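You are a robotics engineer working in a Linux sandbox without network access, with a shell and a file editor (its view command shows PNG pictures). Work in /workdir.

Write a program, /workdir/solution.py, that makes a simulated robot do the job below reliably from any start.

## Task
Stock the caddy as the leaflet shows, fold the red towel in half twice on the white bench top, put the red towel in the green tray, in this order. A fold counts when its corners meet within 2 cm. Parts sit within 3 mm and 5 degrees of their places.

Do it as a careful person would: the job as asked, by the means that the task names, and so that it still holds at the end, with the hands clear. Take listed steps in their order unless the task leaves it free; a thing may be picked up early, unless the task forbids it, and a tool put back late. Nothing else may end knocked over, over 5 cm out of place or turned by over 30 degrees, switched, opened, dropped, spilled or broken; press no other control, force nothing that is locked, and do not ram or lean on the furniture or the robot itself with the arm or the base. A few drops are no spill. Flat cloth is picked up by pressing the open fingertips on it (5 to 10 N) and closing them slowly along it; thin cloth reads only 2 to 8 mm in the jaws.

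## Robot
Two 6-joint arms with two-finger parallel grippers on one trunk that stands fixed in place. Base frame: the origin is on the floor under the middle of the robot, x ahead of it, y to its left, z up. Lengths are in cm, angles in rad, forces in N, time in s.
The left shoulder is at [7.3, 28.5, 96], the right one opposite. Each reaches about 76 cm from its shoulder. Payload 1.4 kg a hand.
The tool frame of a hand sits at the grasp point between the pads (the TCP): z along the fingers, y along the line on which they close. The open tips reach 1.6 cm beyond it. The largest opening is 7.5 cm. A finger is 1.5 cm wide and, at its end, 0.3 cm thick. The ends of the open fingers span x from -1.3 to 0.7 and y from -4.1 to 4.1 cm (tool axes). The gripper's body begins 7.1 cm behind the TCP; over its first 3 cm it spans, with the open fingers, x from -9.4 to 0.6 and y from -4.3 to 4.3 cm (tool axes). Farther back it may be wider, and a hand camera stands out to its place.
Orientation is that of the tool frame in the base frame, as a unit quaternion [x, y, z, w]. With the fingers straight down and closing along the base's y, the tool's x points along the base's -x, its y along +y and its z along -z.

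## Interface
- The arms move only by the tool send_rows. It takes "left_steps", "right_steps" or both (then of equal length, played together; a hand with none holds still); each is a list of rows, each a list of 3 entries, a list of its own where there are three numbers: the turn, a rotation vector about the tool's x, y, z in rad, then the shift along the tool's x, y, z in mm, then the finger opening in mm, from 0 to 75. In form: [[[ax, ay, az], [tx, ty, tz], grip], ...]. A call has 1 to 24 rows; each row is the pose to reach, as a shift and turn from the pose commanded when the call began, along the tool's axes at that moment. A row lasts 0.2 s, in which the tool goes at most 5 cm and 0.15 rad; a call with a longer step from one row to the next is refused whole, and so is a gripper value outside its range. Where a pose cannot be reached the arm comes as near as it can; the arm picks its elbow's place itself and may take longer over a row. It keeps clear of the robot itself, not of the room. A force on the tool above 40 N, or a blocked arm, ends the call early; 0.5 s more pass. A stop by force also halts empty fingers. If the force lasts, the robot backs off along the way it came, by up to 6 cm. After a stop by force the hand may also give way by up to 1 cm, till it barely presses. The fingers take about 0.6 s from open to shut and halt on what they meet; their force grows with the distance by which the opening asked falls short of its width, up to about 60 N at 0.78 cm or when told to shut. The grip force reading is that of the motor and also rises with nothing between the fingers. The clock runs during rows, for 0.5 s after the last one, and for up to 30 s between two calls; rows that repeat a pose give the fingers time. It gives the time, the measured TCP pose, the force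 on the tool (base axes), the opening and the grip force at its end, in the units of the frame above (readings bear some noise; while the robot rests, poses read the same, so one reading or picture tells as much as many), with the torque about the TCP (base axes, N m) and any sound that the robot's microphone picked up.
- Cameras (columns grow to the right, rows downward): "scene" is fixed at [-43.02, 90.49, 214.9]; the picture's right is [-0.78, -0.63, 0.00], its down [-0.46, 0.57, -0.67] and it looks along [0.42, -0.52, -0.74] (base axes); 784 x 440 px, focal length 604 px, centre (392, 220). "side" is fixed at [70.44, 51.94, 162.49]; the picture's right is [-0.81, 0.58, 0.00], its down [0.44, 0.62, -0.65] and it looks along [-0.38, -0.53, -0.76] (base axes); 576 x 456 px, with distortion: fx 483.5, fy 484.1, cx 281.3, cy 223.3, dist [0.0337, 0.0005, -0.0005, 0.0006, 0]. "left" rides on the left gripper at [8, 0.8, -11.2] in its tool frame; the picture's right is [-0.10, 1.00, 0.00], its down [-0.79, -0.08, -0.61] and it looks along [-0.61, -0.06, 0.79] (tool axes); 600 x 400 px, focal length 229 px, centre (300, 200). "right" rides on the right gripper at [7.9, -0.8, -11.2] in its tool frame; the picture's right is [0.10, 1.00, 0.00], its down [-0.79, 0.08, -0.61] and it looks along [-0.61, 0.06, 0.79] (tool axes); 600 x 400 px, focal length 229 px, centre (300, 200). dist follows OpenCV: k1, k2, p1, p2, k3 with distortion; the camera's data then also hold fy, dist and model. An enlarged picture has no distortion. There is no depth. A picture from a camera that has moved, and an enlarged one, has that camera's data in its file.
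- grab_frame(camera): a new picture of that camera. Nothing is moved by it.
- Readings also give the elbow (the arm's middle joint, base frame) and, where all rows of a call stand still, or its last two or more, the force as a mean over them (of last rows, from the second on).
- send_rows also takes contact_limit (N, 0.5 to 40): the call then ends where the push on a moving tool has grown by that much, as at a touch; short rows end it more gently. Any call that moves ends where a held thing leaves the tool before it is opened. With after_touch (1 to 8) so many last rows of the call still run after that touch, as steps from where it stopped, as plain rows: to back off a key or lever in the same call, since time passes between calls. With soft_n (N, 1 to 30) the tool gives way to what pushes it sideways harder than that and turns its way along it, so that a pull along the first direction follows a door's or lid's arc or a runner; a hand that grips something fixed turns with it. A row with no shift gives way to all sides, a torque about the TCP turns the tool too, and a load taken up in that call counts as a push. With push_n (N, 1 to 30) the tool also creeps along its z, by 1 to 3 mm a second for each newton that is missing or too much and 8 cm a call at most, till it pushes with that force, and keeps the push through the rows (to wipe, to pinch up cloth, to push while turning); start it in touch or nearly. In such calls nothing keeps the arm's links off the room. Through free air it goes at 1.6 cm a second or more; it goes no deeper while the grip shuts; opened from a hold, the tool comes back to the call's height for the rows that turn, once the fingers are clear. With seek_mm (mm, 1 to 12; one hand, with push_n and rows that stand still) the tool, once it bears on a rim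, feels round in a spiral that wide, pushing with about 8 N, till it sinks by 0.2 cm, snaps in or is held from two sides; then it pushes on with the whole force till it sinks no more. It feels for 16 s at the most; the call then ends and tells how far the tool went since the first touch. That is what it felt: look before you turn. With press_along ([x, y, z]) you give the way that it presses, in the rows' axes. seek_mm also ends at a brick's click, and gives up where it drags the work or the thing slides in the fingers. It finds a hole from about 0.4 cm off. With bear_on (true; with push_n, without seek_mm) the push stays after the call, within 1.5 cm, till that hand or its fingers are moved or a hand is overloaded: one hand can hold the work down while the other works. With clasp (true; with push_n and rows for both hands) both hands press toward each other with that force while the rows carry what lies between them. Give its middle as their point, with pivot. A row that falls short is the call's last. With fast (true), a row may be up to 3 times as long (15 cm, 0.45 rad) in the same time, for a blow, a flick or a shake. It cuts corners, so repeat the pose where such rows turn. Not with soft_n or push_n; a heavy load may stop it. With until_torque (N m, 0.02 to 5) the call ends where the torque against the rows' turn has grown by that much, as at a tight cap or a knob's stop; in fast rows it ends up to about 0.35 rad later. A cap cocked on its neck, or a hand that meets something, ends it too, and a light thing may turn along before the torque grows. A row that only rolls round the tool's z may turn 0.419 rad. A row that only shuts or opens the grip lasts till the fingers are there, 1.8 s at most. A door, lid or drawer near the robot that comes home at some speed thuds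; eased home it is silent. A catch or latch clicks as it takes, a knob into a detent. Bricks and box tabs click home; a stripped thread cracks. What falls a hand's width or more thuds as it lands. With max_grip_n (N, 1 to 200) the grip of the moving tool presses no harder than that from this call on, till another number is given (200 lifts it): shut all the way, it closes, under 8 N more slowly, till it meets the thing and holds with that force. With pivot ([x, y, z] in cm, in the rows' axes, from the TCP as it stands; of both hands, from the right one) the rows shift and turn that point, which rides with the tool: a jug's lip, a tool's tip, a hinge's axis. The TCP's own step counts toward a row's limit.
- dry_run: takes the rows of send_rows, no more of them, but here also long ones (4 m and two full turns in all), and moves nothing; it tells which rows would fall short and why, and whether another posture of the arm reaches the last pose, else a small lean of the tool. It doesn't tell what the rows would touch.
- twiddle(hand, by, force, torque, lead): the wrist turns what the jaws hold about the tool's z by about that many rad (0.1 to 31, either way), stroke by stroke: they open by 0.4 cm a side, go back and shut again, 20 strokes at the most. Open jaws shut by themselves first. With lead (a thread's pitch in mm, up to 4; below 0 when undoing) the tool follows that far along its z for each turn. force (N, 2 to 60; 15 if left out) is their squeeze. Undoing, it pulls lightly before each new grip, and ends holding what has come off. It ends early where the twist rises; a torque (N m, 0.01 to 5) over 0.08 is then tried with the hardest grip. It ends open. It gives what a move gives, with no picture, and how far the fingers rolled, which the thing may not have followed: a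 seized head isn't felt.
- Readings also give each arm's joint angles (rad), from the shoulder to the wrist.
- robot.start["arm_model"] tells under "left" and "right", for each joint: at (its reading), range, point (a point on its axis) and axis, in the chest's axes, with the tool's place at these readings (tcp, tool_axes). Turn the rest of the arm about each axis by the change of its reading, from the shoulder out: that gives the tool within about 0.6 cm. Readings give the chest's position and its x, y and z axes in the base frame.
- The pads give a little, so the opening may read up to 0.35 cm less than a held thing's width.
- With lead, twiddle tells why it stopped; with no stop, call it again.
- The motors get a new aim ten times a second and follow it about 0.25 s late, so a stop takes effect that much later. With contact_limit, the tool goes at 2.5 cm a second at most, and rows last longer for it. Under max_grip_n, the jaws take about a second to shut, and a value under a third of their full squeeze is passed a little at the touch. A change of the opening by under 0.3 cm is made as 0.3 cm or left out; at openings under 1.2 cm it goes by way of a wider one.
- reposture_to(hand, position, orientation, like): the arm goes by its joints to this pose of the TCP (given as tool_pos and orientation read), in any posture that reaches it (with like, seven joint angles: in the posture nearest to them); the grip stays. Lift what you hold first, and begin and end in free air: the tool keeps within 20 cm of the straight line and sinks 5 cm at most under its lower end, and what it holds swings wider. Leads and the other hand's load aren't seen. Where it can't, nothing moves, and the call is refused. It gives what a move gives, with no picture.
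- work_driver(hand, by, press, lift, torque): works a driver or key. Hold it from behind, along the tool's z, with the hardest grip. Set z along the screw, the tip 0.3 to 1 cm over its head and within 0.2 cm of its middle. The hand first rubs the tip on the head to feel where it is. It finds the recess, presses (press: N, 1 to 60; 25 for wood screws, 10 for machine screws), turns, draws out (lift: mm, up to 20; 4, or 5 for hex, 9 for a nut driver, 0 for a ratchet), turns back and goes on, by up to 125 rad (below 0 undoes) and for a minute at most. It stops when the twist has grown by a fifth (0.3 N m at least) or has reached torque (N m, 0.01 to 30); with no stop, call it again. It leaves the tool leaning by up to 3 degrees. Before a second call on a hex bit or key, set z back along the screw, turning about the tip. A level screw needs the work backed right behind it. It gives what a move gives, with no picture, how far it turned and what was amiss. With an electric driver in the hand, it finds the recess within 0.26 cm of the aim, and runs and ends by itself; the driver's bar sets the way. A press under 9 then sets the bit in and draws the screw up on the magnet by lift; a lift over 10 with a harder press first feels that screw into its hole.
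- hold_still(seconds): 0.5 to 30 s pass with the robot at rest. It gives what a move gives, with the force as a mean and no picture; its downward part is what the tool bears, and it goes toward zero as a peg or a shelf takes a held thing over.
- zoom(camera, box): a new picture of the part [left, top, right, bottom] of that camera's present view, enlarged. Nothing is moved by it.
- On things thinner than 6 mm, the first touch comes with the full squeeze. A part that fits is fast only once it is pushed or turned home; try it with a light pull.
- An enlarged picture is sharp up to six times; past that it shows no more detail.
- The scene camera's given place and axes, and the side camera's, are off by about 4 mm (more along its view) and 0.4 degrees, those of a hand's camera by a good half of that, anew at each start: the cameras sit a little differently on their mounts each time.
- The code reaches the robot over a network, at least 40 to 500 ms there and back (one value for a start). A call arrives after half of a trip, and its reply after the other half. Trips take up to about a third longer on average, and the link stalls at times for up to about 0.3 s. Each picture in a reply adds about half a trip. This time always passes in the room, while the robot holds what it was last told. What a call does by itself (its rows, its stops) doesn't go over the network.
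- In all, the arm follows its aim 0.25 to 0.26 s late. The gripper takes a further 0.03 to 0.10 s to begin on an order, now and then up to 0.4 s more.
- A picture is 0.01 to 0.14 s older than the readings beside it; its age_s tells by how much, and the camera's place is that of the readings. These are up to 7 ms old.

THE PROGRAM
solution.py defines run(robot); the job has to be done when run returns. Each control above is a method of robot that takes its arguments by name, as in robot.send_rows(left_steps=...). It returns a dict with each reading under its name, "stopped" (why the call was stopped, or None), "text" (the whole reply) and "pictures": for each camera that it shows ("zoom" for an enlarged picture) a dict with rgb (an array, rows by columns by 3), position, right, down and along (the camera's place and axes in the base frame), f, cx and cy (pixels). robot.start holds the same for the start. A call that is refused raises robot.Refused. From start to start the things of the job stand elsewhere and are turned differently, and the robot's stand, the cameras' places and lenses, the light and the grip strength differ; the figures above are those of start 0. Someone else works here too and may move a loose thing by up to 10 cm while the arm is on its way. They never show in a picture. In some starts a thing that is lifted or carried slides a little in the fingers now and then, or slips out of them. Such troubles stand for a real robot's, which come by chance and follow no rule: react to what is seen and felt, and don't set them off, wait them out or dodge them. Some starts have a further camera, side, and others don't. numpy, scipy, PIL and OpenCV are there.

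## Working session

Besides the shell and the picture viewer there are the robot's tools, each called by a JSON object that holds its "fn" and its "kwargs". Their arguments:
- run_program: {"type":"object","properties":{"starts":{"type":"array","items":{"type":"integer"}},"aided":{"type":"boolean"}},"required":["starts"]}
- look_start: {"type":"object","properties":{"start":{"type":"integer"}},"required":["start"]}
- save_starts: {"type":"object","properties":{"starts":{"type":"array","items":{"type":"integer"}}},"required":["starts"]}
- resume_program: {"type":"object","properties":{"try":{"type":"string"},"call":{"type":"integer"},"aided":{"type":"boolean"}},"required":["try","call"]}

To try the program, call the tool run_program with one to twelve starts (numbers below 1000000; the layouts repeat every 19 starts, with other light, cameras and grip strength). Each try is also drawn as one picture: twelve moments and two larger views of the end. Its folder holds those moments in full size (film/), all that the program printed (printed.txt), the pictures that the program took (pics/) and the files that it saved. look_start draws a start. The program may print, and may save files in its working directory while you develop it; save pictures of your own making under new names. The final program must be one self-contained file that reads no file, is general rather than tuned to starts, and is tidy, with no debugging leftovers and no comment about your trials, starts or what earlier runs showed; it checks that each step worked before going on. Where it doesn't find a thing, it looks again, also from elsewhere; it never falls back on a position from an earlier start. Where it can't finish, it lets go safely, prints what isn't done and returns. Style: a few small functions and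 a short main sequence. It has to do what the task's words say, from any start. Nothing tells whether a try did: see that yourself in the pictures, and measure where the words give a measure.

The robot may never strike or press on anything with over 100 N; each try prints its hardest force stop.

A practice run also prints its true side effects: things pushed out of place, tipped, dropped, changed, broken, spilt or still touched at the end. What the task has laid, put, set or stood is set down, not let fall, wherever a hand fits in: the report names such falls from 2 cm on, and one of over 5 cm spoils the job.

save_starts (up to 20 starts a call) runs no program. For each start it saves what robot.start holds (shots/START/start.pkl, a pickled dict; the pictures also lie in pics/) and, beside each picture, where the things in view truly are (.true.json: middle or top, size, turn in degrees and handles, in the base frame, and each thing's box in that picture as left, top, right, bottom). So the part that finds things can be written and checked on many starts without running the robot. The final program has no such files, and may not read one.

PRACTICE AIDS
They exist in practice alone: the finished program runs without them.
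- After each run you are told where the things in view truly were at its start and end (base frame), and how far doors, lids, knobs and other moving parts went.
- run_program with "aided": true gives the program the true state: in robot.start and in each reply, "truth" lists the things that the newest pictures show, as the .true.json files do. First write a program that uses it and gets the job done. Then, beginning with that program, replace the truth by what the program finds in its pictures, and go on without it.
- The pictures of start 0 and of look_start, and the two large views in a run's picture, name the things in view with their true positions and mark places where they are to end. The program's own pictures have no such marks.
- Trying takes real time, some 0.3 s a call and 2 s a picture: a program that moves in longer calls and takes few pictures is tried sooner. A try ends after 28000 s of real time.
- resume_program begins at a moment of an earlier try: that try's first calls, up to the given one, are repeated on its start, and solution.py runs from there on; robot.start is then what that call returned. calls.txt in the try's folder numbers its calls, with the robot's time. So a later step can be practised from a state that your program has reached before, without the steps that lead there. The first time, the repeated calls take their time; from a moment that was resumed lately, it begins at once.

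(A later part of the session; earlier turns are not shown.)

```bash
cd /workdir; cat src/c_rig.py src/d_items.py
```

```text
# ---------------------------------------------------------------- the robot

# What the pictures have to show: each arm's joint offsets, foot and camera mount; the fixed cameras' places;
# the play that differs from one picture to the next; and the caddy's place and turn.
SPREAD = {"left": [0.015, 0.015, 0.015, 0.04, 0.03, 0.05] + [0.008] * 3 + [0.4] * 3 + [0.004] * 3 + [0.2] * 3,
          "scene": [0.007] * 3 + [0.4, 0.4, 0.8], "play": [0.003] * 3 + [0.07] * 3, "caddy": [5.0, 5.0, 10.0]}
SPREAD.update(right=SPREAD["left"], side=SPREAD["scene"])
ENDS = np.cumsum([len(v) for v in SPREAD.values()])
PART = {name: slice(end - len(SPREAD[name]), end) for name, end in zip(SPREAD, ENDS)}


class Calibration:
    """A Kalman filter for the gap between the readings and the truth, fed with pictures of the caddy."""

    def __init__(self, mounts):
        self.mounts = mounts
        self.errors = np.zeros(ENDS[-1])
        self.doubt = np.diag(np.concatenate(list(SPREAD.values())) ** 2)

    def reset(self, part, value=0.0):
        self.errors[PART[part]] = value
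        self.doubt[PART[part]] = self.doubt[:, PART[part]] = 0
        self.doubt[PART[part], PART[part]] = np.diag(np.square(SPREAD[part]))

    def true_tool(self, hand, read, errors=None):
        e = (self.errors if errors is None else errors)[PART[hand]]
        q = joints(hand, read)
        return nudged(FOOT[hand], e[6:12]) @ forward(q + e[:6]) @ inv(FOOT[hand] @ forward(q)) @ read

    def read_tool(self, hand, true):
        read = true
        for _ in range(3):
            read = read @ inv(self.true_tool(hand, read)) @ true
        return read

    def camera(self, name, read, errors=None):
        e = self.errors if errors is None else errors
        if name in SIDE:
            read = self.true_tool(name, read @ inv(self.mounts[name]), e) @ self.mounts[name]
        return nudged(read, e[PART[name]][-6:] + e[PART["play"]])

    def caddy(self, errors=None):
        x, y, yaw = (self.errors if errors is None else errors)[PART["caddy"]]
        return standing((x, y), yaw, BENCH + CADDY[2])

    def learn(self, view, guess=None, nudge=0.0):
        """Fit the pockets' rims, which may have been nudged, and learn from it. Returns the share of edges that fit."""
        def seen(errors):
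            return inv(self.camera(view.camera, view.read, errors)) @ self.caddy(errors)

        self.reset("play")
        self.doubt[PART["caddy"], PART["caddy"]] += np.diag(np.square([nudge, nudge, 3 * nudge]))
        view.T, before = self.camera(view.camera, view.read), seen(self.errors)
        H = np.stack([twist(inv(before) @ seen(self.errors + d)) / 1e-4 for d in 1e-4 * np.eye(ENDS[-1])], 1)
        prior = H @ self.doubt @ H.T
        x, left, share = fit_outline(view, rims_outline(POCKETS), self.caddy(), prior, 0.45, guess)
        if share > 0.3:
            gain = self.doubt @ H.T @ inv(prior)
            self.errors += gain @ x
            self.doubt -= gain @ (prior - left) @ gain.T
            view.T = self.caddy() @ inv(nudged(before, x))
            self.reset("play")
        return share


class Rig(Calibration):
    """The robot, moved and read in true poses."""

    def __init__(self, robot):
        self.robot, self.now, self.lenses = robot, robot.start, robot.start["pictures"]
        super().__init__({hand: inv(self.read(hand)) @ camera_pose(self.lenses[hand]) for hand in SIDE})
        self.opening = {hand: 7.5 for hand in SIDE}
        self.whites = {}

    def read(self, hand):
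        return pose(self.now[hand + "_tool_pos"], Rotation.from_quat(self.now[hand + "_orientation"]).as_matrix())

    def at(self, hand):
        return self.true_tool(hand, self.read(hand))

    def width(self, hand):
        return self.now[hand + "_width"]

    def send(self, paths, openings=None, **options):
        """Play each hand's poses, the first being where it is. Returns why it stopped, if it did.

        Rows count from the last command, so whatever the arm hangs behind that is made up for on the way.
        """
        rows = {}
        for hand, path in paths.items():
            grips = [self.opening[hand]] * len(path) if openings is None else openings
            steps = [twist(inv(path[0]) @ T) for T in path[1:]]
            rows[hand + "_steps"] = [[s[:3].tolist(), (10 * s[3:]).tolist(), 10 * float(grip)] for s, grip in zip(steps, grips)]
            self.opening[hand] = grips[-1]
        self.now = self.robot.send_rows(**rows, **options)
        return self.now["stopped"]

    def route(self, goals, speed, by_joints):
        """Each hand's poses row by row, and for each row how many of the goals are behind it."""
        paths, passed = {hand: [self.read(hand)] for hand in goals}, [0]
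        for k, targets in enumerate(zip(*goals.values())):
            legs = {hand: leg(hand, paths[hand][-1], self.read_tool(hand, T), by_joints) for hand, T in zip(goals, targets)}
            steps = np.array([twist(inv(at(t)) @ at(t + 0.1)) for at in legs.values() for t in np.arange(10) / 10])
            count = int(10 * max(norm(steps[:, :3], axis=1).max() / 0.13, norm(steps[:, 3:], axis=1).max() * 5 / speed))
            for hand, at in legs.items():
                paths[hand] += [at(t) for t in np.linspace(0, 1, count + 2)[1:]]
            passed += [k] * count + [k + 1]
        return {hand: path[:25] for hand, path in paths.items()}, passed[:25]

    def move(self, goals, speed=18.0, by_joints=False):
        """Take the hands through their true poses together, in straight lines or joint by joint. Returns what stopped them."""
        for _ in range(20):
            paths, passed = self.route(goals, speed, by_joints)
            stopped = self.send(paths)
            misses = np.max([[norm(twist(inv(self.read(hand)) @ T) * [12, 12, 12, 1, 1, 1]) for T in path]
                             for hand, path in paths.items()], 0)
            if stopped and "left the tool" not in stopped:
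                return stopped
            if not stopped and misses[-1] > 4:
                break
            goals = {hand: poses[passed[misses.argmin() if stopped else -1]:] for hand, poses in goals.items()}
            if not any(goals.values()):
                return None
        return "the way is blocked"

    def grip(self, hands, openings, **options):
        return self.send({hand: [np.eye(4)] * (len(openings) + 1) for hand in hands}, openings, **options)

    def look(self, camera, points=None):
        """A picture from a camera, enlarged round the points if any are given. A stretched arm gets time to settle."""
        if camera in SIDE and joints(camera, self.read(camera))[2] < 0.9:
            self.now = self.robot.hold_still(seconds=2)
        lens = self.lenses[camera]
        size = np.array(lens["rgb"].shape[1::-1])
        if points is None and camera in SIDE:
            return self.view(camera, self.robot.grab_frame(camera=camera)["pictures"][camera])
        box = [0, 0, *(size - 1)]
        if points is not None:
            read = self.read(camera) @ self.mounts[camera] if camera in SIDE else camera_pose(lens)
            p = apply(inv(self.camera(camera, read)), points).reshape(-1, 3)
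            uv = np.clip([lens["cx"], lens["cy"]] + lens["f"] * p[:, :2] / np.maximum(p[:, 2:], 0.5), 0, size)
            half = size / 2 * np.clip((np.ptp(uv, axis=0) / size).max() * 1.1, 0.2, 0.99)
            middle = np.clip((uv.min(0) + uv.max(0)) / 2, half + 0.5, size - half - 0.5)
            box = [*(middle - half), *(middle + half)]
        return self.view(camera, self.robot.zoom(camera=camera, box=[float(v) for v in box])["pictures"]["zoom"])

    def view(self, camera, picture):
        view = View(camera, picture, self.camera(camera, camera_pose(picture)), self.whites.get(camera))
        self.whites[camera] = view.white
        if camera in SIDE:
            view.hide_hand(inv(self.mounts[camera]), self.width(camera))
        return view


def leg(hand, start, end, by_joints):
    """The way from one pose to another, as a function of its share done."""
    if not by_joints:
        step = twist(inv(start) @ end)
        return lambda t: nudged(start, t * step)
    a, b = joints(hand, start), joints(hand, end)
    return lambda t: FOOT[hand] @ forward(a + t * (b - a))


# ---------------------------------------------------------------- the things to stock

# Round things as cylinders from the label up, each (radius, bottom, top, coloured, rounding of the top edge).
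# A wax block as half its thickness, half its length and its height.
ZINC = [(1.3, 1.35, 3.5, True, 0), (1.27, 4.7, 7.1, True, 0.2)]
STACKS = {"spray": [(1.75, 1.95, 7.4, True, 0), (1.085, 8.74, 10.9, False, 0.24)],
          "lotion": [(2.25, 2.44, 8.6, True, 0), (1.28, 10.22, 12.0, False, 0.24)],
          "horn": [(2.0, 1.74, 6.3, True, 0), (0.76, 7.6, 9.1, False, 0), (1.78, 12.48, 12.5, True, 0.02)],
          "yellow": ZINC, "blue": ZINC, "green": ZINC, "pink": ZINC}
WAX, WAX_BAND, WAX_ROUND = (1.11, 4.1, 5.5), 2.37, 0.42
GRIP_HEIGHT = {"spray": 6.6, "lotion": 7.7, "horn": 6.1, "grey": 4.9, "teal": 4.9,
               "yellow": 6.0, "blue": 6.0, "green": 6.0, "pink": 6.0}


def thickness(name):
    return 2 * (STACKS[name][0][0] if name in STACKS else WAX[0])


def height(name):
    return STACKS[name][-1][2] if name in STACKS else WAX[2]


def gap(points, T, half, radius, top):
    """How far points are from an upright box with rounded edges."""
    p = apply(inv(T), points)
    flat = abs(p[..., :2]) - half
    both = np.stack([norm(np.maximum(flat, 0), axis=-1) + np.minimum(flat.max(-1), 0) - radius, p[..., 2] - top], -1)
    return norm(np.maximum(both, 0), axis=-1) + np.minimum(both.max(-1), 0)


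def solids(name, T):
    if name in STACKS:
        return [(T, (0, 0), radius, min(top + 0.9, height(name))) for radius, _, top, *_ in STACKS[name]]
    return [(T, WAX[:2], 0, WAX[2])]


def round_outline(name, eye):
    """The edges of a round thing that are seen from a place in its frame."""
    parts = []
    for radius, bottom, top, coloured, rounding in STACKS[name]:
        colour, flank = name if coloured else None, np.degrees(np.arccos(min(radius / norm(eye[:2]), 1)))
        levels = np.linspace(bottom, top - rounding, 8 if parts else 16)
        N = np.repeat(np.c_[ray(heading(eye) + np.array([-flank, flank])), [0, 0]], len(levels), 0)
        sides = colour, segments(radius * N + np.tile(levels, 2)[:, None] * UP, UP), N
        N = np.c_[ray(heading(eye) + np.linspace(-0.85, 0.85, 20) * flank), np.zeros(20)]
        hem = None if parts else name, segments(radius * N + bottom * UP, np.cross(N, UP)), np.tile(-UP, (20, 1))
        parts += [hem] if top - bottom < 1 else [sides] if parts and coloured else [sides, hem]
    N = np.c_[ray(heading(eye) + np.linspace(110, 250, 20)), np.zeros(20)]
    core = (radius - rounding) * N + (top - rounding) * UP
    return parts + [(colour, *rounded_edge(core, np.cross(N, UP), N + UP, rounding, eye))]


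def rounded_edge(core, along, outward, rounding, eye):
    """The outline of an edge that is rounded about a line of points, and its normals."""
    N = unit(np.cross(along, core - eye))
    N *= np.sign((N * outward).sum(-1, keepdims=True))
    return segments(core + rounding * N, along), N


def wax_outline(name, eye):
    """The same for a wax block: its outline, and the borders of its band on the faces in sight."""
    axes, centre = np.eye(3), UP * WAX[2] / 2
    half = np.array(WAX) - centre
    faces = [(k, s) for k in range(3) for s in (-1, 1)]
    seen = [(k, s) for k, s in faces if s * (eye - centre)[k] > half[k] - WAX_ROUND]
    parts = []
    for k, s in seen:
        for j, t in [(j, t) for j, t in faces if j != k and (j, t) not in seen]:
            i, outward = 3 - j - k, s * axes[k] + t * axes[j]
            run = np.linspace(-1, 1, int(5 * half[i]) + 2) * (half[i] - WAX_ROUND)
            core = centre + (half - WAX_ROUND) * outward + run[:, None] * axes[i]
            P, N = rounded_edge(core, axes[i], outward, WAX_ROUND, eye)
            banded = abs(core[:, 1]) < WAX_BAND
            parts += [(colour, P[which], N[which]) for colour, which in ((name, banded), (None, ~banded)) if which.any()]
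        for t in (-1, 1) if k != 1 and s * (eye - centre)[k] > half[k] + 2 else ():
            run = np.linspace(-1, 1, 10)[:, None] * (half[2 - k] - WAX_ROUND) * axes[2 - k]
            border = centre + s * half * axes[k] + t * WAX_BAND * axes[1] + run
            parts.append((name, segments(border, axes[2 - k]), np.tile(t * axes[1], (10, 1))))
    return parts


def item_outline(name, T=np.eye(4)):
    """The outline of a thing that has the pose T in the frame to be fitted."""
    def outline(eye):
        parts = (round_outline if name in STACKS else wax_outline)(name, apply(inv(T), eye))
        return [(colour, apply(T, P), N @ T[:3, :3].T) for colour, P, N in parts]
    return outline


def hull(name, T, margin=0.0, bottom=0.0):
    """Points round a thing, from some height up."""
    if name not in STACKS:
        x, y = np.add(WAX[:2], margin)
        return apply(T, grid([-x, x], [-y, y], [bottom, WAX[2] + margin]).reshape(-1, 3))
    rings = [(STACKS[name][0][0], bottom)] + [(radius, min(top + 0.9, height(name))) for radius, _, top, *_ in STACKS[name]]
    return apply(T, [(*(radius + margin) * d, z) for radius, z in rings for d in ray(np.arange(0, 360, 20))])


def round_evidence(view, name, feet, yaw):
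    """How much a round thing seems to stand at each place, and how much of it is in sight there."""
    radius, bottom, top, *_ = STACKS[name][0]
    top = height(name) if STACKS[name] is ZINC else top
    toward = unit((view.T[:3, 3] - feet) * [1, 1, 0])
    aside = np.cross(UP, toward)

    def look(spots):
        uv = view.project(np.stack([feet + a * toward + b * aside + z * UP for a, b, z in spots], 1))
        return view.sample(view.like(name), uv).mean(1), view.clear(uv).mean(1)

    levels = np.linspace(bottom + 0.5, top - 0.3, 5)
    inner, seen = look([(a * radius, b * radius, z) for a, b in ((1, 0), (0.5, 0.7), (0.5, -0.7)) for z in levels])
    flanks, _ = look([(0, b * (radius + 0.7), z) for b in (-1, 1) for z in levels])
    ends, _ = look([(radius + 0.5, 0, 0), (-STACKS[name][-1][0] - 0.5, 0, height(name) + 0.5)])
    return inner - 0.8 * flanks - 0.4 * ends, seen


def wax_evidence(view, name, feet, yaw):
    """The same for a wax block: a coloured band between two pale ends."""
    R = standing((0, 0), yaw)[:3, :3]
    face = np.sign((view.T[:3, 3] - feet) @ R[:, 0])[:, None] * R[:, 0]

    def look(image, ys):
        spots = [feet + face * x + y * R[:, 1] + z * UP for y in ys for x, z in ((-0.5, 5.5), (0.5, 5.5), (1.1, 4.7))]
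        uv = view.project(np.stack(spots, 1))
        return view.sample(image, uv).mean(1), view.clear(uv).mean(1)

    band, seen = look(view.like(name), (-1.6, 0, 1.6))
    dark, _ = look(view.light, (-1.6, 0, 1.6))
    pale = np.minimum(*[look(view.like("pale"), (s * 2.9, s * 3.5))[0] for s in (-1, 1)])
    light = np.minimum(*[look(view.light, (s * 2.9, s * 3.5))[0] for s in (-1, 1)])
    return np.sqrt(band) * pale * np.clip((light - dark) / 0.45, 0, 1), seen


def candidates(views, name, places, count):
    """The poses among the places, well apart, at which the views show most of a thing's colours."""
    feet = np.c_[places, np.full(len(places), BENCH)]
    middle = feet + UP * 5
    feet = feet[sum(view.sample(view.like(name), view.project(middle[:, None]))[:, 0] for view in views) > 0.15]
    if not len(feet):
        return []
    yaws, scores = [0] if name in STACKS else range(0, 180, 10), []
    for yaw in yaws:
        found = np.array([(round_evidence if name in STACKS else wax_evidence)(view, name, feet, yaw) for view in views])
        weight = np.clip(found[:, 1] * 2.5 - 1.5, 0, 1)
        scores.append((found[:, 0] * weight).sum(0) / (weight.sum(0) + 0.5))
    scores, poses = np.array(scores), []
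    while len(poses) < count and scores.max() > 0.1:
        k, i = np.unravel_index(scores.argmax(), scores.shape)
        poses.append(standing(feet[i], yaws[k]))
        scores[:, norm(feet - feet[i], axis=1) < 1.6] = 0
    return poses


def fit_standing(view, name, T):
    """Fit a thing that stands near a pose. Returns its pose and the share of its edges that fit."""
    spread = [0.006, 0.006, 0 if name in STACKS else 0.15, 1.0, 1.0, 0.15]
    x, _, share = fit_outline(view, item_outline(name), T, np.diag(np.square(spread)), 0.7)
    F = nudged(T, x)
    middle = apply(F, UP * GRIP_HEIGHT[name])
    return standing(middle, heading(F[:, 0])), share


def in_sight(view, name, T):
    return view.clear(view.project(hull(name, T))).mean() > 0.75


def search_item(views, name, places, count=3):
    """The pose among the places at which a thing's edges fit the views best, and how well they do."""
    best = 0.0, None
    for T in candidates(views, name, places, count):
        fits = [fit_standing(view, name, T) for view in views if in_sight(view, name, T)]
        for F, _ in fits:
            alike = [(G, share) for G, share in fits if norm(G[:2, 3] - F[:2, 3]) < 0.8]
            score = sum(share for _, share in alike) / (0.5 + 0.5 * len(fits))
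            best = max(best, (score, max(alike, key=lambda fit: fit[1])[0]), key=lambda option: option[0])
    return best[::-1]
```

```bash
cd /workdir; cat src/e_survey.py src/f_plan.py src/g_stock.py
```

```text
# ---------------------------------------------------------------- looking about

TRAVEL = 98.0


def bearing(hand, place):
    return heading(np.subtract(place[:2], FOOT[hand][:2, 3]))


def viewpoint(hand, target, turn, tilt, z):
    """A tool pose at height z whose camera has the target ahead of the fingers, turned and tilted as near as can be."""
    for aside in [*np.linspace(turn, 0, 5), *SIDE[hand] * np.array([20, -20, 40, -40, 60, -60])]:
        for more in range(tilt, tilt + 35 if aside else 70, 4):
            yaw = bearing(hand, target) + aside
            T = tool((0, 0, z), yaw, more)
            eye = apply(T, (8, 0, -11.2))
            ahead = (eye[2] - target[2]) * np.tan(np.radians(more + 13))
            T = shifted(T, [*(target[:2] - ahead * ray(yaw) - eye[:2]), 0])
            if reachable(hand, T):
                return T
    raise Failed(f"the {hand} hand finds no place from which to see {np.round(target)}")


def rise(rig, hands):
    """Go straight up, clear of everything."""
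    low = {hand: rig.at(hand) for hand in hands if rig.at(hand)[2, 3] < TRAVEL - 2.5}
    return low and rig.move({hand: [within_reach(hand, raised(T, min(T[2, 3] + up, TRAVEL))) for up in (3, 7, 30)]
                             for hand, T in low.items()}, 15)


def travel(rig, goals):
    """Go over everything to these poses; hands that are in each other's way draw back and go one by one."""
    stopped = rise(rig, goals) or rig.move({hand: [T] for hand, T in goals.items()}, 22, by_joints=True)
    if stopped and len(goals) > 1:
        for hand in goals:
            travel(rig, {hand: parked(hand)})
        return any([travel(rig, {hand: T}) for hand, T in goals.items()])
    return stopped


def parked(hand):
    return tool((24, 40 * SIDE[hand], 102), 25 * SIDE[hand], 15)


def seat(rig, name, z=-POCKET_DEPTH):
    """The pose of a thing in its pocket, or with its foot at some other height over the rim."""
    return rig.caddy() @ pose((*POCKETS[name][:2], z))


def caddy_bounds(rig):
    return apply(rig.caddy(), grid([-9.5, 9.5], [-11, 11], [0]).reshape(-1, 3))


def find_caddy(rig, filled=()):
    """Search the bench for the caddy: with the cameras as they stand, then from other places."""
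    for place in (None, (50, -35), (50, 0), (65, -45), (38, -30)):
        if place:
            target = np.array([*place, BENCH])
            travel(rig, {"left": parked("left"), "right": viewpoint("right", target, 0, 15, 101)})
        for camera in [camera for camera in ("scene", "side", "right") if camera in rig.lenses]:
            view = rig.look(camera)
            for yaws in (range(-24, 25, 6), range(30, 331, 6)):
                T, score = search_caddy(view, filled, (52, -12), 42, yaws)
                if score > 0.45:
                    return rig.reset("caddy", [*T[:2, 3], heading(T[:, 0])])
    raise Failed("the caddy is not to be seen")


def hide_stock(rig, view, filled):
    for name in filled:
        view.hide(hull(name, seat(rig, name), 0.2, POCKET_DEPTH))


def learn_from_caddy(rig, camera, filled=()):
    view = rig.look(camera, caddy_bounds(rig))
    yaw = heading(rig.caddy()[:, 0])
    guess, score = search_caddy(view, filled, rig.caddy()[:2, 3], 6, yaw + np.arange(-9, 10, 1.5))
    hide_stock(rig, view, filled)
    return score > 0.3 and rig.learn(view, guess) > 0.3


def calibrate(rig):
    """Look at the caddy from several sides with each hand, to learn where the hands and cameras truly are."""
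    views = {"right": [(0, 22, 97), (50, 18, 95), (15, 40, 95), (-35, 25, 96), (65, 30, 97)],
             "left": [(0, 40, 100), (-28, 45, 97), (-15, 30, 103)]}
    for hand, other in (("right", "left"), ("left", "right")):
        for turn, tilt, z in views[hand]:
            centre = rig.caddy()[:3, 3]
            travel(rig, {hand: viewpoint(hand, centre, turn, tilt, z), other: parked(other)})
            learn_from_caddy(rig, hand)
    travel(rig, {hand: parked(hand) for hand in SIDE})
    for camera in set(rig.lenses) - set(SIDE):
        learn_from_caddy(rig, camera)


def survey(rig, names):
    """Where these things stand on the bench: seen from before the caddy, and from elsewhere if need be."""
    places = grid(np.arange(16, 74, 0.5), np.arange(-72, 12, 0.5), [BENCH]).reshape(-1, 3)
    places = places[gap(places, rig.caddy(), CADDY[:2], 0, 0) > 0.5, :2]
    views, found = [], {}
    for spots in ([(-20, 19), (-21, 1), (-20, -16)], [(-7, -20), (-14, -6), (-6, 22)], [(-26, -12), (-26, 14), (-12, 32)]):
        for spot in spots:
            target = np.r_[np.maximum(rig.caddy()[:2, 3] + spot, [24, -60]), BENCH]
            travel(rig, {"right": viewpoint("right", target, -0.6 * bearing("right", target), 8, 100)})
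            views.append(rig.look("right"))
        for name in sorted(names, key=lambda name: name == "grey"):
            if found.get(name, (None, 0))[1] < 0.8:
                T, score = found[name] = search_item(views, name, places)
                places = places[norm(places - T[:2, 3], axis=1) > 3.5] if score >= 0.8 else places
        if min(score for _, score in found.values()) >= 0.8:
            break
    return {name: T for name, (T, score) in found.items() if score > 0.55}


# ---------------------------------------------------------------- planning a grasp

PLATE = (pose((4, 0, 0)), (12, 45), 0, 86.0)
POST = {hand: (FOOT[hand], (0, 0), 7.0, 5.0) for hand in SIDE}


def clearance(rig, T, opening, things):
    """How near the right hand comes to the things, the caddy, the robot's plate and the room behind and beside them."""
    points, caddy = apply(T, hand_points("right", opening)), rig.caddy()
    boxes = [solid for name, at in things.items() for solid in solids(name, at)]
    boxes += [PLATE, POST["right"], (caddy, CADDY[:2], 0, 0)]
    wrist = apply(T, np.negative(TCP))
    arm = np.r_[points, [wrist + [*(12 * ray(bearing("right", wrist))), 0] @ np.diag([T[2, 2] ** 2] * 3)]]
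    behind = caddy[0, 3] + 12 + 0.5 * (arm[:, 2] - BENCH) - arm[:, 0]
    beside = arm[:, 1] - (caddy[1, 3] - 33)
    return min(behind.min(), beside.min(), *(gap(points, *box).min() for box in boxes))


def merit(rig, T, opening, things):
    """How good a tool pose is: clear of things first, with an easy wrist second."""
    q = joints("right", T)
    return min(clearance(rig, T, opening, things), 1.5) - 0.06 * q[5] ** 2 - 0.1 * (q[4] - np.pi / 2) ** 2


def best_pose(rig, name, at, hold, opening, things, rise=0.0):
    """The best tool pose for a thing that is at a pose and is held so; a round thing may be turned any way."""
    best = -np.inf, None
    for turn in range(0, 360, 10 if name in STACKS else 180):
        upright = at @ pose(turn=UP * np.radians(turn)) @ hold
        try:
            above = within_reach("right", shifted(upright, UP * rise), 0 if name in STACKS else 20, at[:3, 3], [0])
            T = within_reach("right", shifted(above, -UP * rise), 0 if name in STACKS else 6, at[:3, 3], [0])
        except Failed:
            continue
        score = merit(rig, T, opening, things) - 0.05 * angle_between(T, upright)
        best = max(best, (score, T), key=lambda option: option[0])
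    return best


def plan_grasp(rig, name, things):
    """The tool pose at which to take a thing so that it can also be put in its pocket."""
    others = {other: at for other, at in things.items() if other != name}
    best = -np.inf, None
    for tilt in range(0, 57, 7):
        hold = tool((0, 0, GRIP_HEIGHT[name]), 90, tilt)
        take, T = best_pose(rig, name, things[name], hold, thickness(name) + 1.8, others, 3)
        put, _ = best_pose(rig, name, seat(rig, name), hold, thickness(name) + 0.8, others, 5)
        score = min(take, put) + 0.3 * max(take, put) - 0.01 * abs(tilt - (21 if name in STACKS else 10))
        best = max(best, (score, T), key=lambda option: option[0])
    if best[0] < -1.0:
        raise Failed(f"the hand has no room to take the {name} thing")
    return best[1]


# ---------------------------------------------------------------- stocking the caddy

class Held:
    """A thing in the right hand. Its pose in the tool's frame is followed by its label, should it slide or swing."""

    def __init__(self, rig, name, at):
        self.rig, self.name = rig, name
        T = inv(rig.at("right")) @ at
        axis, grip = T[:3, 2 if name in STACKS else 0], apply(T, UP * GRIP_HEIGHT[name])
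        squared = unit(axis * ([1, 0, 1] if name in STACKS else [0, 1, 0]))
        self.pose = self.first = shifted(turned(T, np.cross(axis, squared), grip), (0, -grip[1], 0))
        if name in STACKS:
            self.before = rig.look("right", hull(name, self.at(), 1.0))
            radius, _, top, *_ = STACKS[name][0]
            facing = heading(apply(inv(self.at()), self.before.T[:3, 3]))
            z, angle = np.moveaxis(grid(np.arange(0.3, top, 0.1), facing + np.linspace(-55, 55, 24)), -1, 0)
            self.label = apply(self.first, np.dstack([radius * ray(angle), z]))

    def at(self):
        return self.rig.at("right") @ self.pose

    def pattern(self, view, slip, blur):
        uv = view.project(apply(view.T @ inv(self.rig.mounts["right"]) @ slip, self.label))
        patch = view.sample(view.tones, uv)
        fine = cv2.GaussianBlur(patch, (0, 0), blur) - cv2.GaussianBlur(patch, (0, 0), 3 * blur + 3)
        return unit((np.tanh(6 * fine) * view.clear(uv)[..., None]).ravel())

    def slip(self, view):
        """How the label has moved in the tool's frame since the thing was gripped."""
        down = -self.first[:3, 2]
        ways = np.array([down, np.cross([0, 1, 0], down), [0, 1, 0]])
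        before = {blur: self.pattern(self.before, np.eye(4), blur) for blur in (2.0, 0.8)}

        def moved(x):
            return pose(x[1:] @ ways, (0, x[0], 0))

        def cost(x, blur):
            return 0.02 * np.log1p(np.sum((x / [0.1, 0.6, 0.3, 0.1]) ** 2)) - before[blur] @ self.pattern(view, moved(x), blur)

        coarse = sorted(grid(np.arange(-0.45, 0.46, 0.05), np.arange(-0.6, 3, 0.2), [0], [0]).reshape(-1, 4), key=lambda x: cost(x, 2.0))
        simplex = np.r_[np.zeros((1, 4)), np.diag([0.03, 0.1, 0.1, 0.05])]
        best = min((optimize.minimize(cost, x, 0.8, "Nelder-Mead", options={"initial_simplex": x + simplex, "xatol": 0.004})
                    for x in [np.zeros(4)] + coarse[:5]), key=lambda result: result.fun)
        return moved(best.x * (best.fun < -0.4))

    def measure(self, view):
        guess = self.slip(view) @ self.first if self.name in STACKS else self.first
        prior = np.diag(np.square([0.01, 0.02, 0.01, 0.25, 0.2, 0.25]))
        x, _, share = fit_outline(view, item_outline(self.name, guess), self.rig.at("right"), prior, 0.4)
        self.pose = pose(x[3:], x[:3]) @ guess if share > 0.35 else guess


def stands_near(view, name, T, span):
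    """The pose of a thing if it stands within a span of this one, else None."""
    axis = np.arange(-span, span + 0.1, 0.4)
    fits = fit_standing(view, name, T), search_item([view], name, T[:2, 3] + grid(axis, axis).reshape(-1, 2))
    found, score = max(fits, key=lambda fit: fit[1])
    return found if score > 0.5 else None


def holds(rig):
    return rig.opening["right"] == 0 and rig.width("right") > 1.0


def look_again(rig, name, T):
    """Where a thing stands now, seen from a little farther off; None if it is not near its old pose."""
    travel(rig, {"right": viewpoint("right", T[:3, 3], 0, 12, TRAVEL)})
    return stands_near(rig.look("right", hull(name, T, 6)), name, T, 4)


def take(rig, name, things):
    """Grip a thing where it stands. Returns it as held, or None if it was not there."""
    grasp = plan_grasp(rig, name, things)
    above = within_reach("right", shifted(grasp, UP * (height(name) - GRIP_HEIGHT[name] + 3.5)))
    rig.opening["right"] = thickness(name) + 1.8
    if travel(rig, {"right": within_reach("right", raised(above, TRAVEL))}) or rig.move({"right": [above]}):
        return None
    found = stands_near(rig.look("right", hull(name, things[name], 2.5)), name, things[name], 1.6)
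    if found is None:
        found = look_again(rig, name, things[name])
        if found is None or norm((found - things[name])[:2, 3]) > 1.6:
            return None
        rig.move({"right": [within_reach("right", raised(above, TRAVEL))]}, by_joints=True)
    turn = 0 if name in STACKS else (heading(found[:, 0]) - heading(things[name][:, 0]) + 90) % 180 - 90
    grasp = shifted(turned(grasp, UP * np.radians(turn), things[name][:3, 3]), (found - things[name])[:3, 3])
    things[name] = found
    for up in (height(name) - GRIP_HEIGHT[name] + 2.2, 1.0, 0.0):
        if rig.move({"right": [within_reach("right", shifted(grasp, UP * up))]}, 8):
            return None
    rig.grip(["right"], [0], max_grip_n=40)
    if abs(rig.width("right") - thickness(name)) > 0.5:
        rig.grip(["right"], [thickness(name) + 1.8])
        return None
    return Held(rig, name, found)


def sight(rig, held, filled):
    """Look past the held thing at the caddy and measure both. Tells whether the caddy is where it was."""
    near = apply(seat(rig, held.name, 0), grid([-6, 6], [-6, 6], [0]).reshape(-1, 3))
    for nudge in (0.1, 0.3):
        view = rig.look("right", np.r_[hull(held.name, held.at(), 0.5), near])
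        free = view.free.copy()
        view.hide(hull(held.name, held.at(), 0.3))
        hide_stock(rig, view, filled)
        if rig.learn(view, nudge=nudge) > 0.5:
            view.free = free
            held.measure(view)
            return True
    return False


def over_pocket(rig, held, aim, z):
    """The tool pose, turned about as the aim is, that has the held thing's foot at a height over its pocket's rim."""
    at = seat(rig, held.name, z)
    step = 1 if held.name in STACKS else 180
    options = [at @ pose(turn=UP * np.radians(turn)) @ inv(held.pose) for turn in range(0, 360, step)]
    T = max(options, key=lambda T: np.trace(T[:3, :3].T @ aim[:3, :3]))
    return within_reach("right", T, pivot=at[:3, 3])


def foot(rig, held):
    return apply(inv(seat(rig, held.name, 0)) @ held.at(), (0, 0, 0))


def lower_in(rig, held, aim):
    """Lower the held thing by steps, feeling round for the pocket if it stays on the rim. Tells whether it went in."""
    for z in (1.5, 0.9, 0.4, -0.3, -0.7, -0.9):
        if rig.move({"right": [over_pocket(rig, held, aim, z)]}, 5):
            return False
        if foot(rig, held)[2] < -0.7:
            break
    else:
        T, radii = rig.read("right"), np.r_[np.linspace(0.15, 0.45, 14), 0.2, 0]
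        circle = [turned(T, UP * 0.04 * r * np.sin(2.3 * k), T[:3, 3]) for k, r in enumerate(radii)]
        rig.send({"right": [T] + [shifted(C, [*(r * ray(60 * k)), -0.3]) for k, (C, r) in enumerate(zip(circle, radii))]})
    left = foot(rig, held)[2] + POCKET_DEPTH
    if left > POCKET_DEPTH - 0.5:
        return False
    rig.send({"right": [rig.read("right"), shifted(rig.read("right"), -UP * (left + 0.1))]})
    return foot(rig, held)[2] < 0.9 - POCKET_DEPTH


def approach(rig, held, aim, filled):
    """Bring the held thing close over its pocket. Tells whether the caddy is where it was."""
    if norm(foot(rig, held)[:2]) > 2:
        pocket = seat(rig, held.name, 0)[:3, 3]
        turn = np.clip(heading(-aim[:, 0]) - bearing("right", pocket), -35, 35)
        travel(rig, {"right": viewpoint("right", pocket - [3, 0, 0], turn, 18, TRAVEL + 2)})
        if not holds(rig) or not sight(rig, held, filled):
            return False
        travel(rig, {"right": within_reach("right", raised(over_pocket(rig, held, aim, 0), TRAVEL))})
    rig.move({"right": [over_pocket(rig, held, aim, 2.8)]}, 10)
    rig.move({"right": [over_pocket(rig, held, aim, 2.1)]}, 5)
    return holds(rig) and sight(rig, held, filled)


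def put_in(rig, held, things, filled):
    """Carry the held thing to its pocket and set it in. Tells whether it went in."""
    name = held.name
    others = {other: T for other, T in things.items() if other != name}
    for _ in range(5):
        _, aim = best_pose(rig, name, seat(rig, name), inv(held.pose), thickness(name) + 0.8, others, 5)
        if aim is None or not holds(rig):
            return False
        if not approach(rig, held, aim, filled):
            if holds(rig):
                refind_caddy(rig, things, filled)
        elif lower_in(rig, held, aim):
            rig.grip(["right"], [thickness(name) + 1.0] * 2)
            return True
        else:
            rig.move({"right": [within_reach("right", shifted(rig.at("right"), UP * 4))]}, 8)
    return False


def refind_caddy(rig, things, filled):
    travel(rig, {"right": parked("right")})
    find_caddy(rig, filled)
    for turn in (30, -20):
        travel(rig, {"right": viewpoint("right", rig.caddy()[:3, 3], turn, 20, 101)})
        learn_from_caddy(rig, "right", filled)
    things.update({name: seat(rig, name) for name in filled})


def is_seated(rig, name):
    """Rise from a pocket and see, from there or from beside it, whether its thing stands in it."""
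    T, prior = seat(rig, name), np.diag(np.square([0.05, 0.05, 0.02, 0.3, 0.3, 0.5]))
    rise(rig, ["right"])
    for turn in (None, 30, -30):
        if turn:
            travel(rig, {"right": viewpoint("right", T[:3, 3], turn, 20, TRAVEL + 2)})
        x, _, share = fit_outline(rig.look("right", hull(name, T, 2.0)), item_outline(name), T, prior, 0.5)
        if share > 0.35 and norm(x[3:]) < 0.8 and norm(x[:2]) < 0.12:
            return True
    return False


def put_back(rig, name, grasp):
    """Stand the held thing where it was taken; it may have slid down in the fingers, so go gently."""
    travel(rig, {"right": within_reach("right", raised(grasp, TRAVEL))})
    rig.move({"right": [within_reach("right", shifted(grasp, UP * 3))]}, 10)
    rig.move({"right": [within_reach("right", shifted(grasp, -UP * 0.3))]}, 3)
    rig.grip(["right"], [thickness(name) + 1.8] * 2)


def stock(rig, name, things, filled):
    """One try at taking a thing to its pocket. Tells whether it now stands there."""
    held = take(rig, name, things) if name in things else None
    if held is None:
        return False
    grasp = rig.at("right")
    try:
        return put_in(rig, held, things, filled) and is_seated(rig, name)
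    finally:
        if holds(rig):
            put_back(rig, name, grasp)


def stock_caddy(rig, names=POCKETS):
    things, filled = survey(rig, list(POCKETS)), []
    for name in names:
        for _ in range(4):
            if stock(rig, name, things, filled):
                break
            rise(rig, ["right"])
            rig.opening["right"] = 7.5
            things = {**survey(rig, [other for other in POCKETS if other not in filled]),
                      **{other: things[other] for other in filled}}
        else:
            raise Failed(f"the {name} thing is not in its pocket")
        things[name] = seat(rig, name)
        filled.append(name)
```

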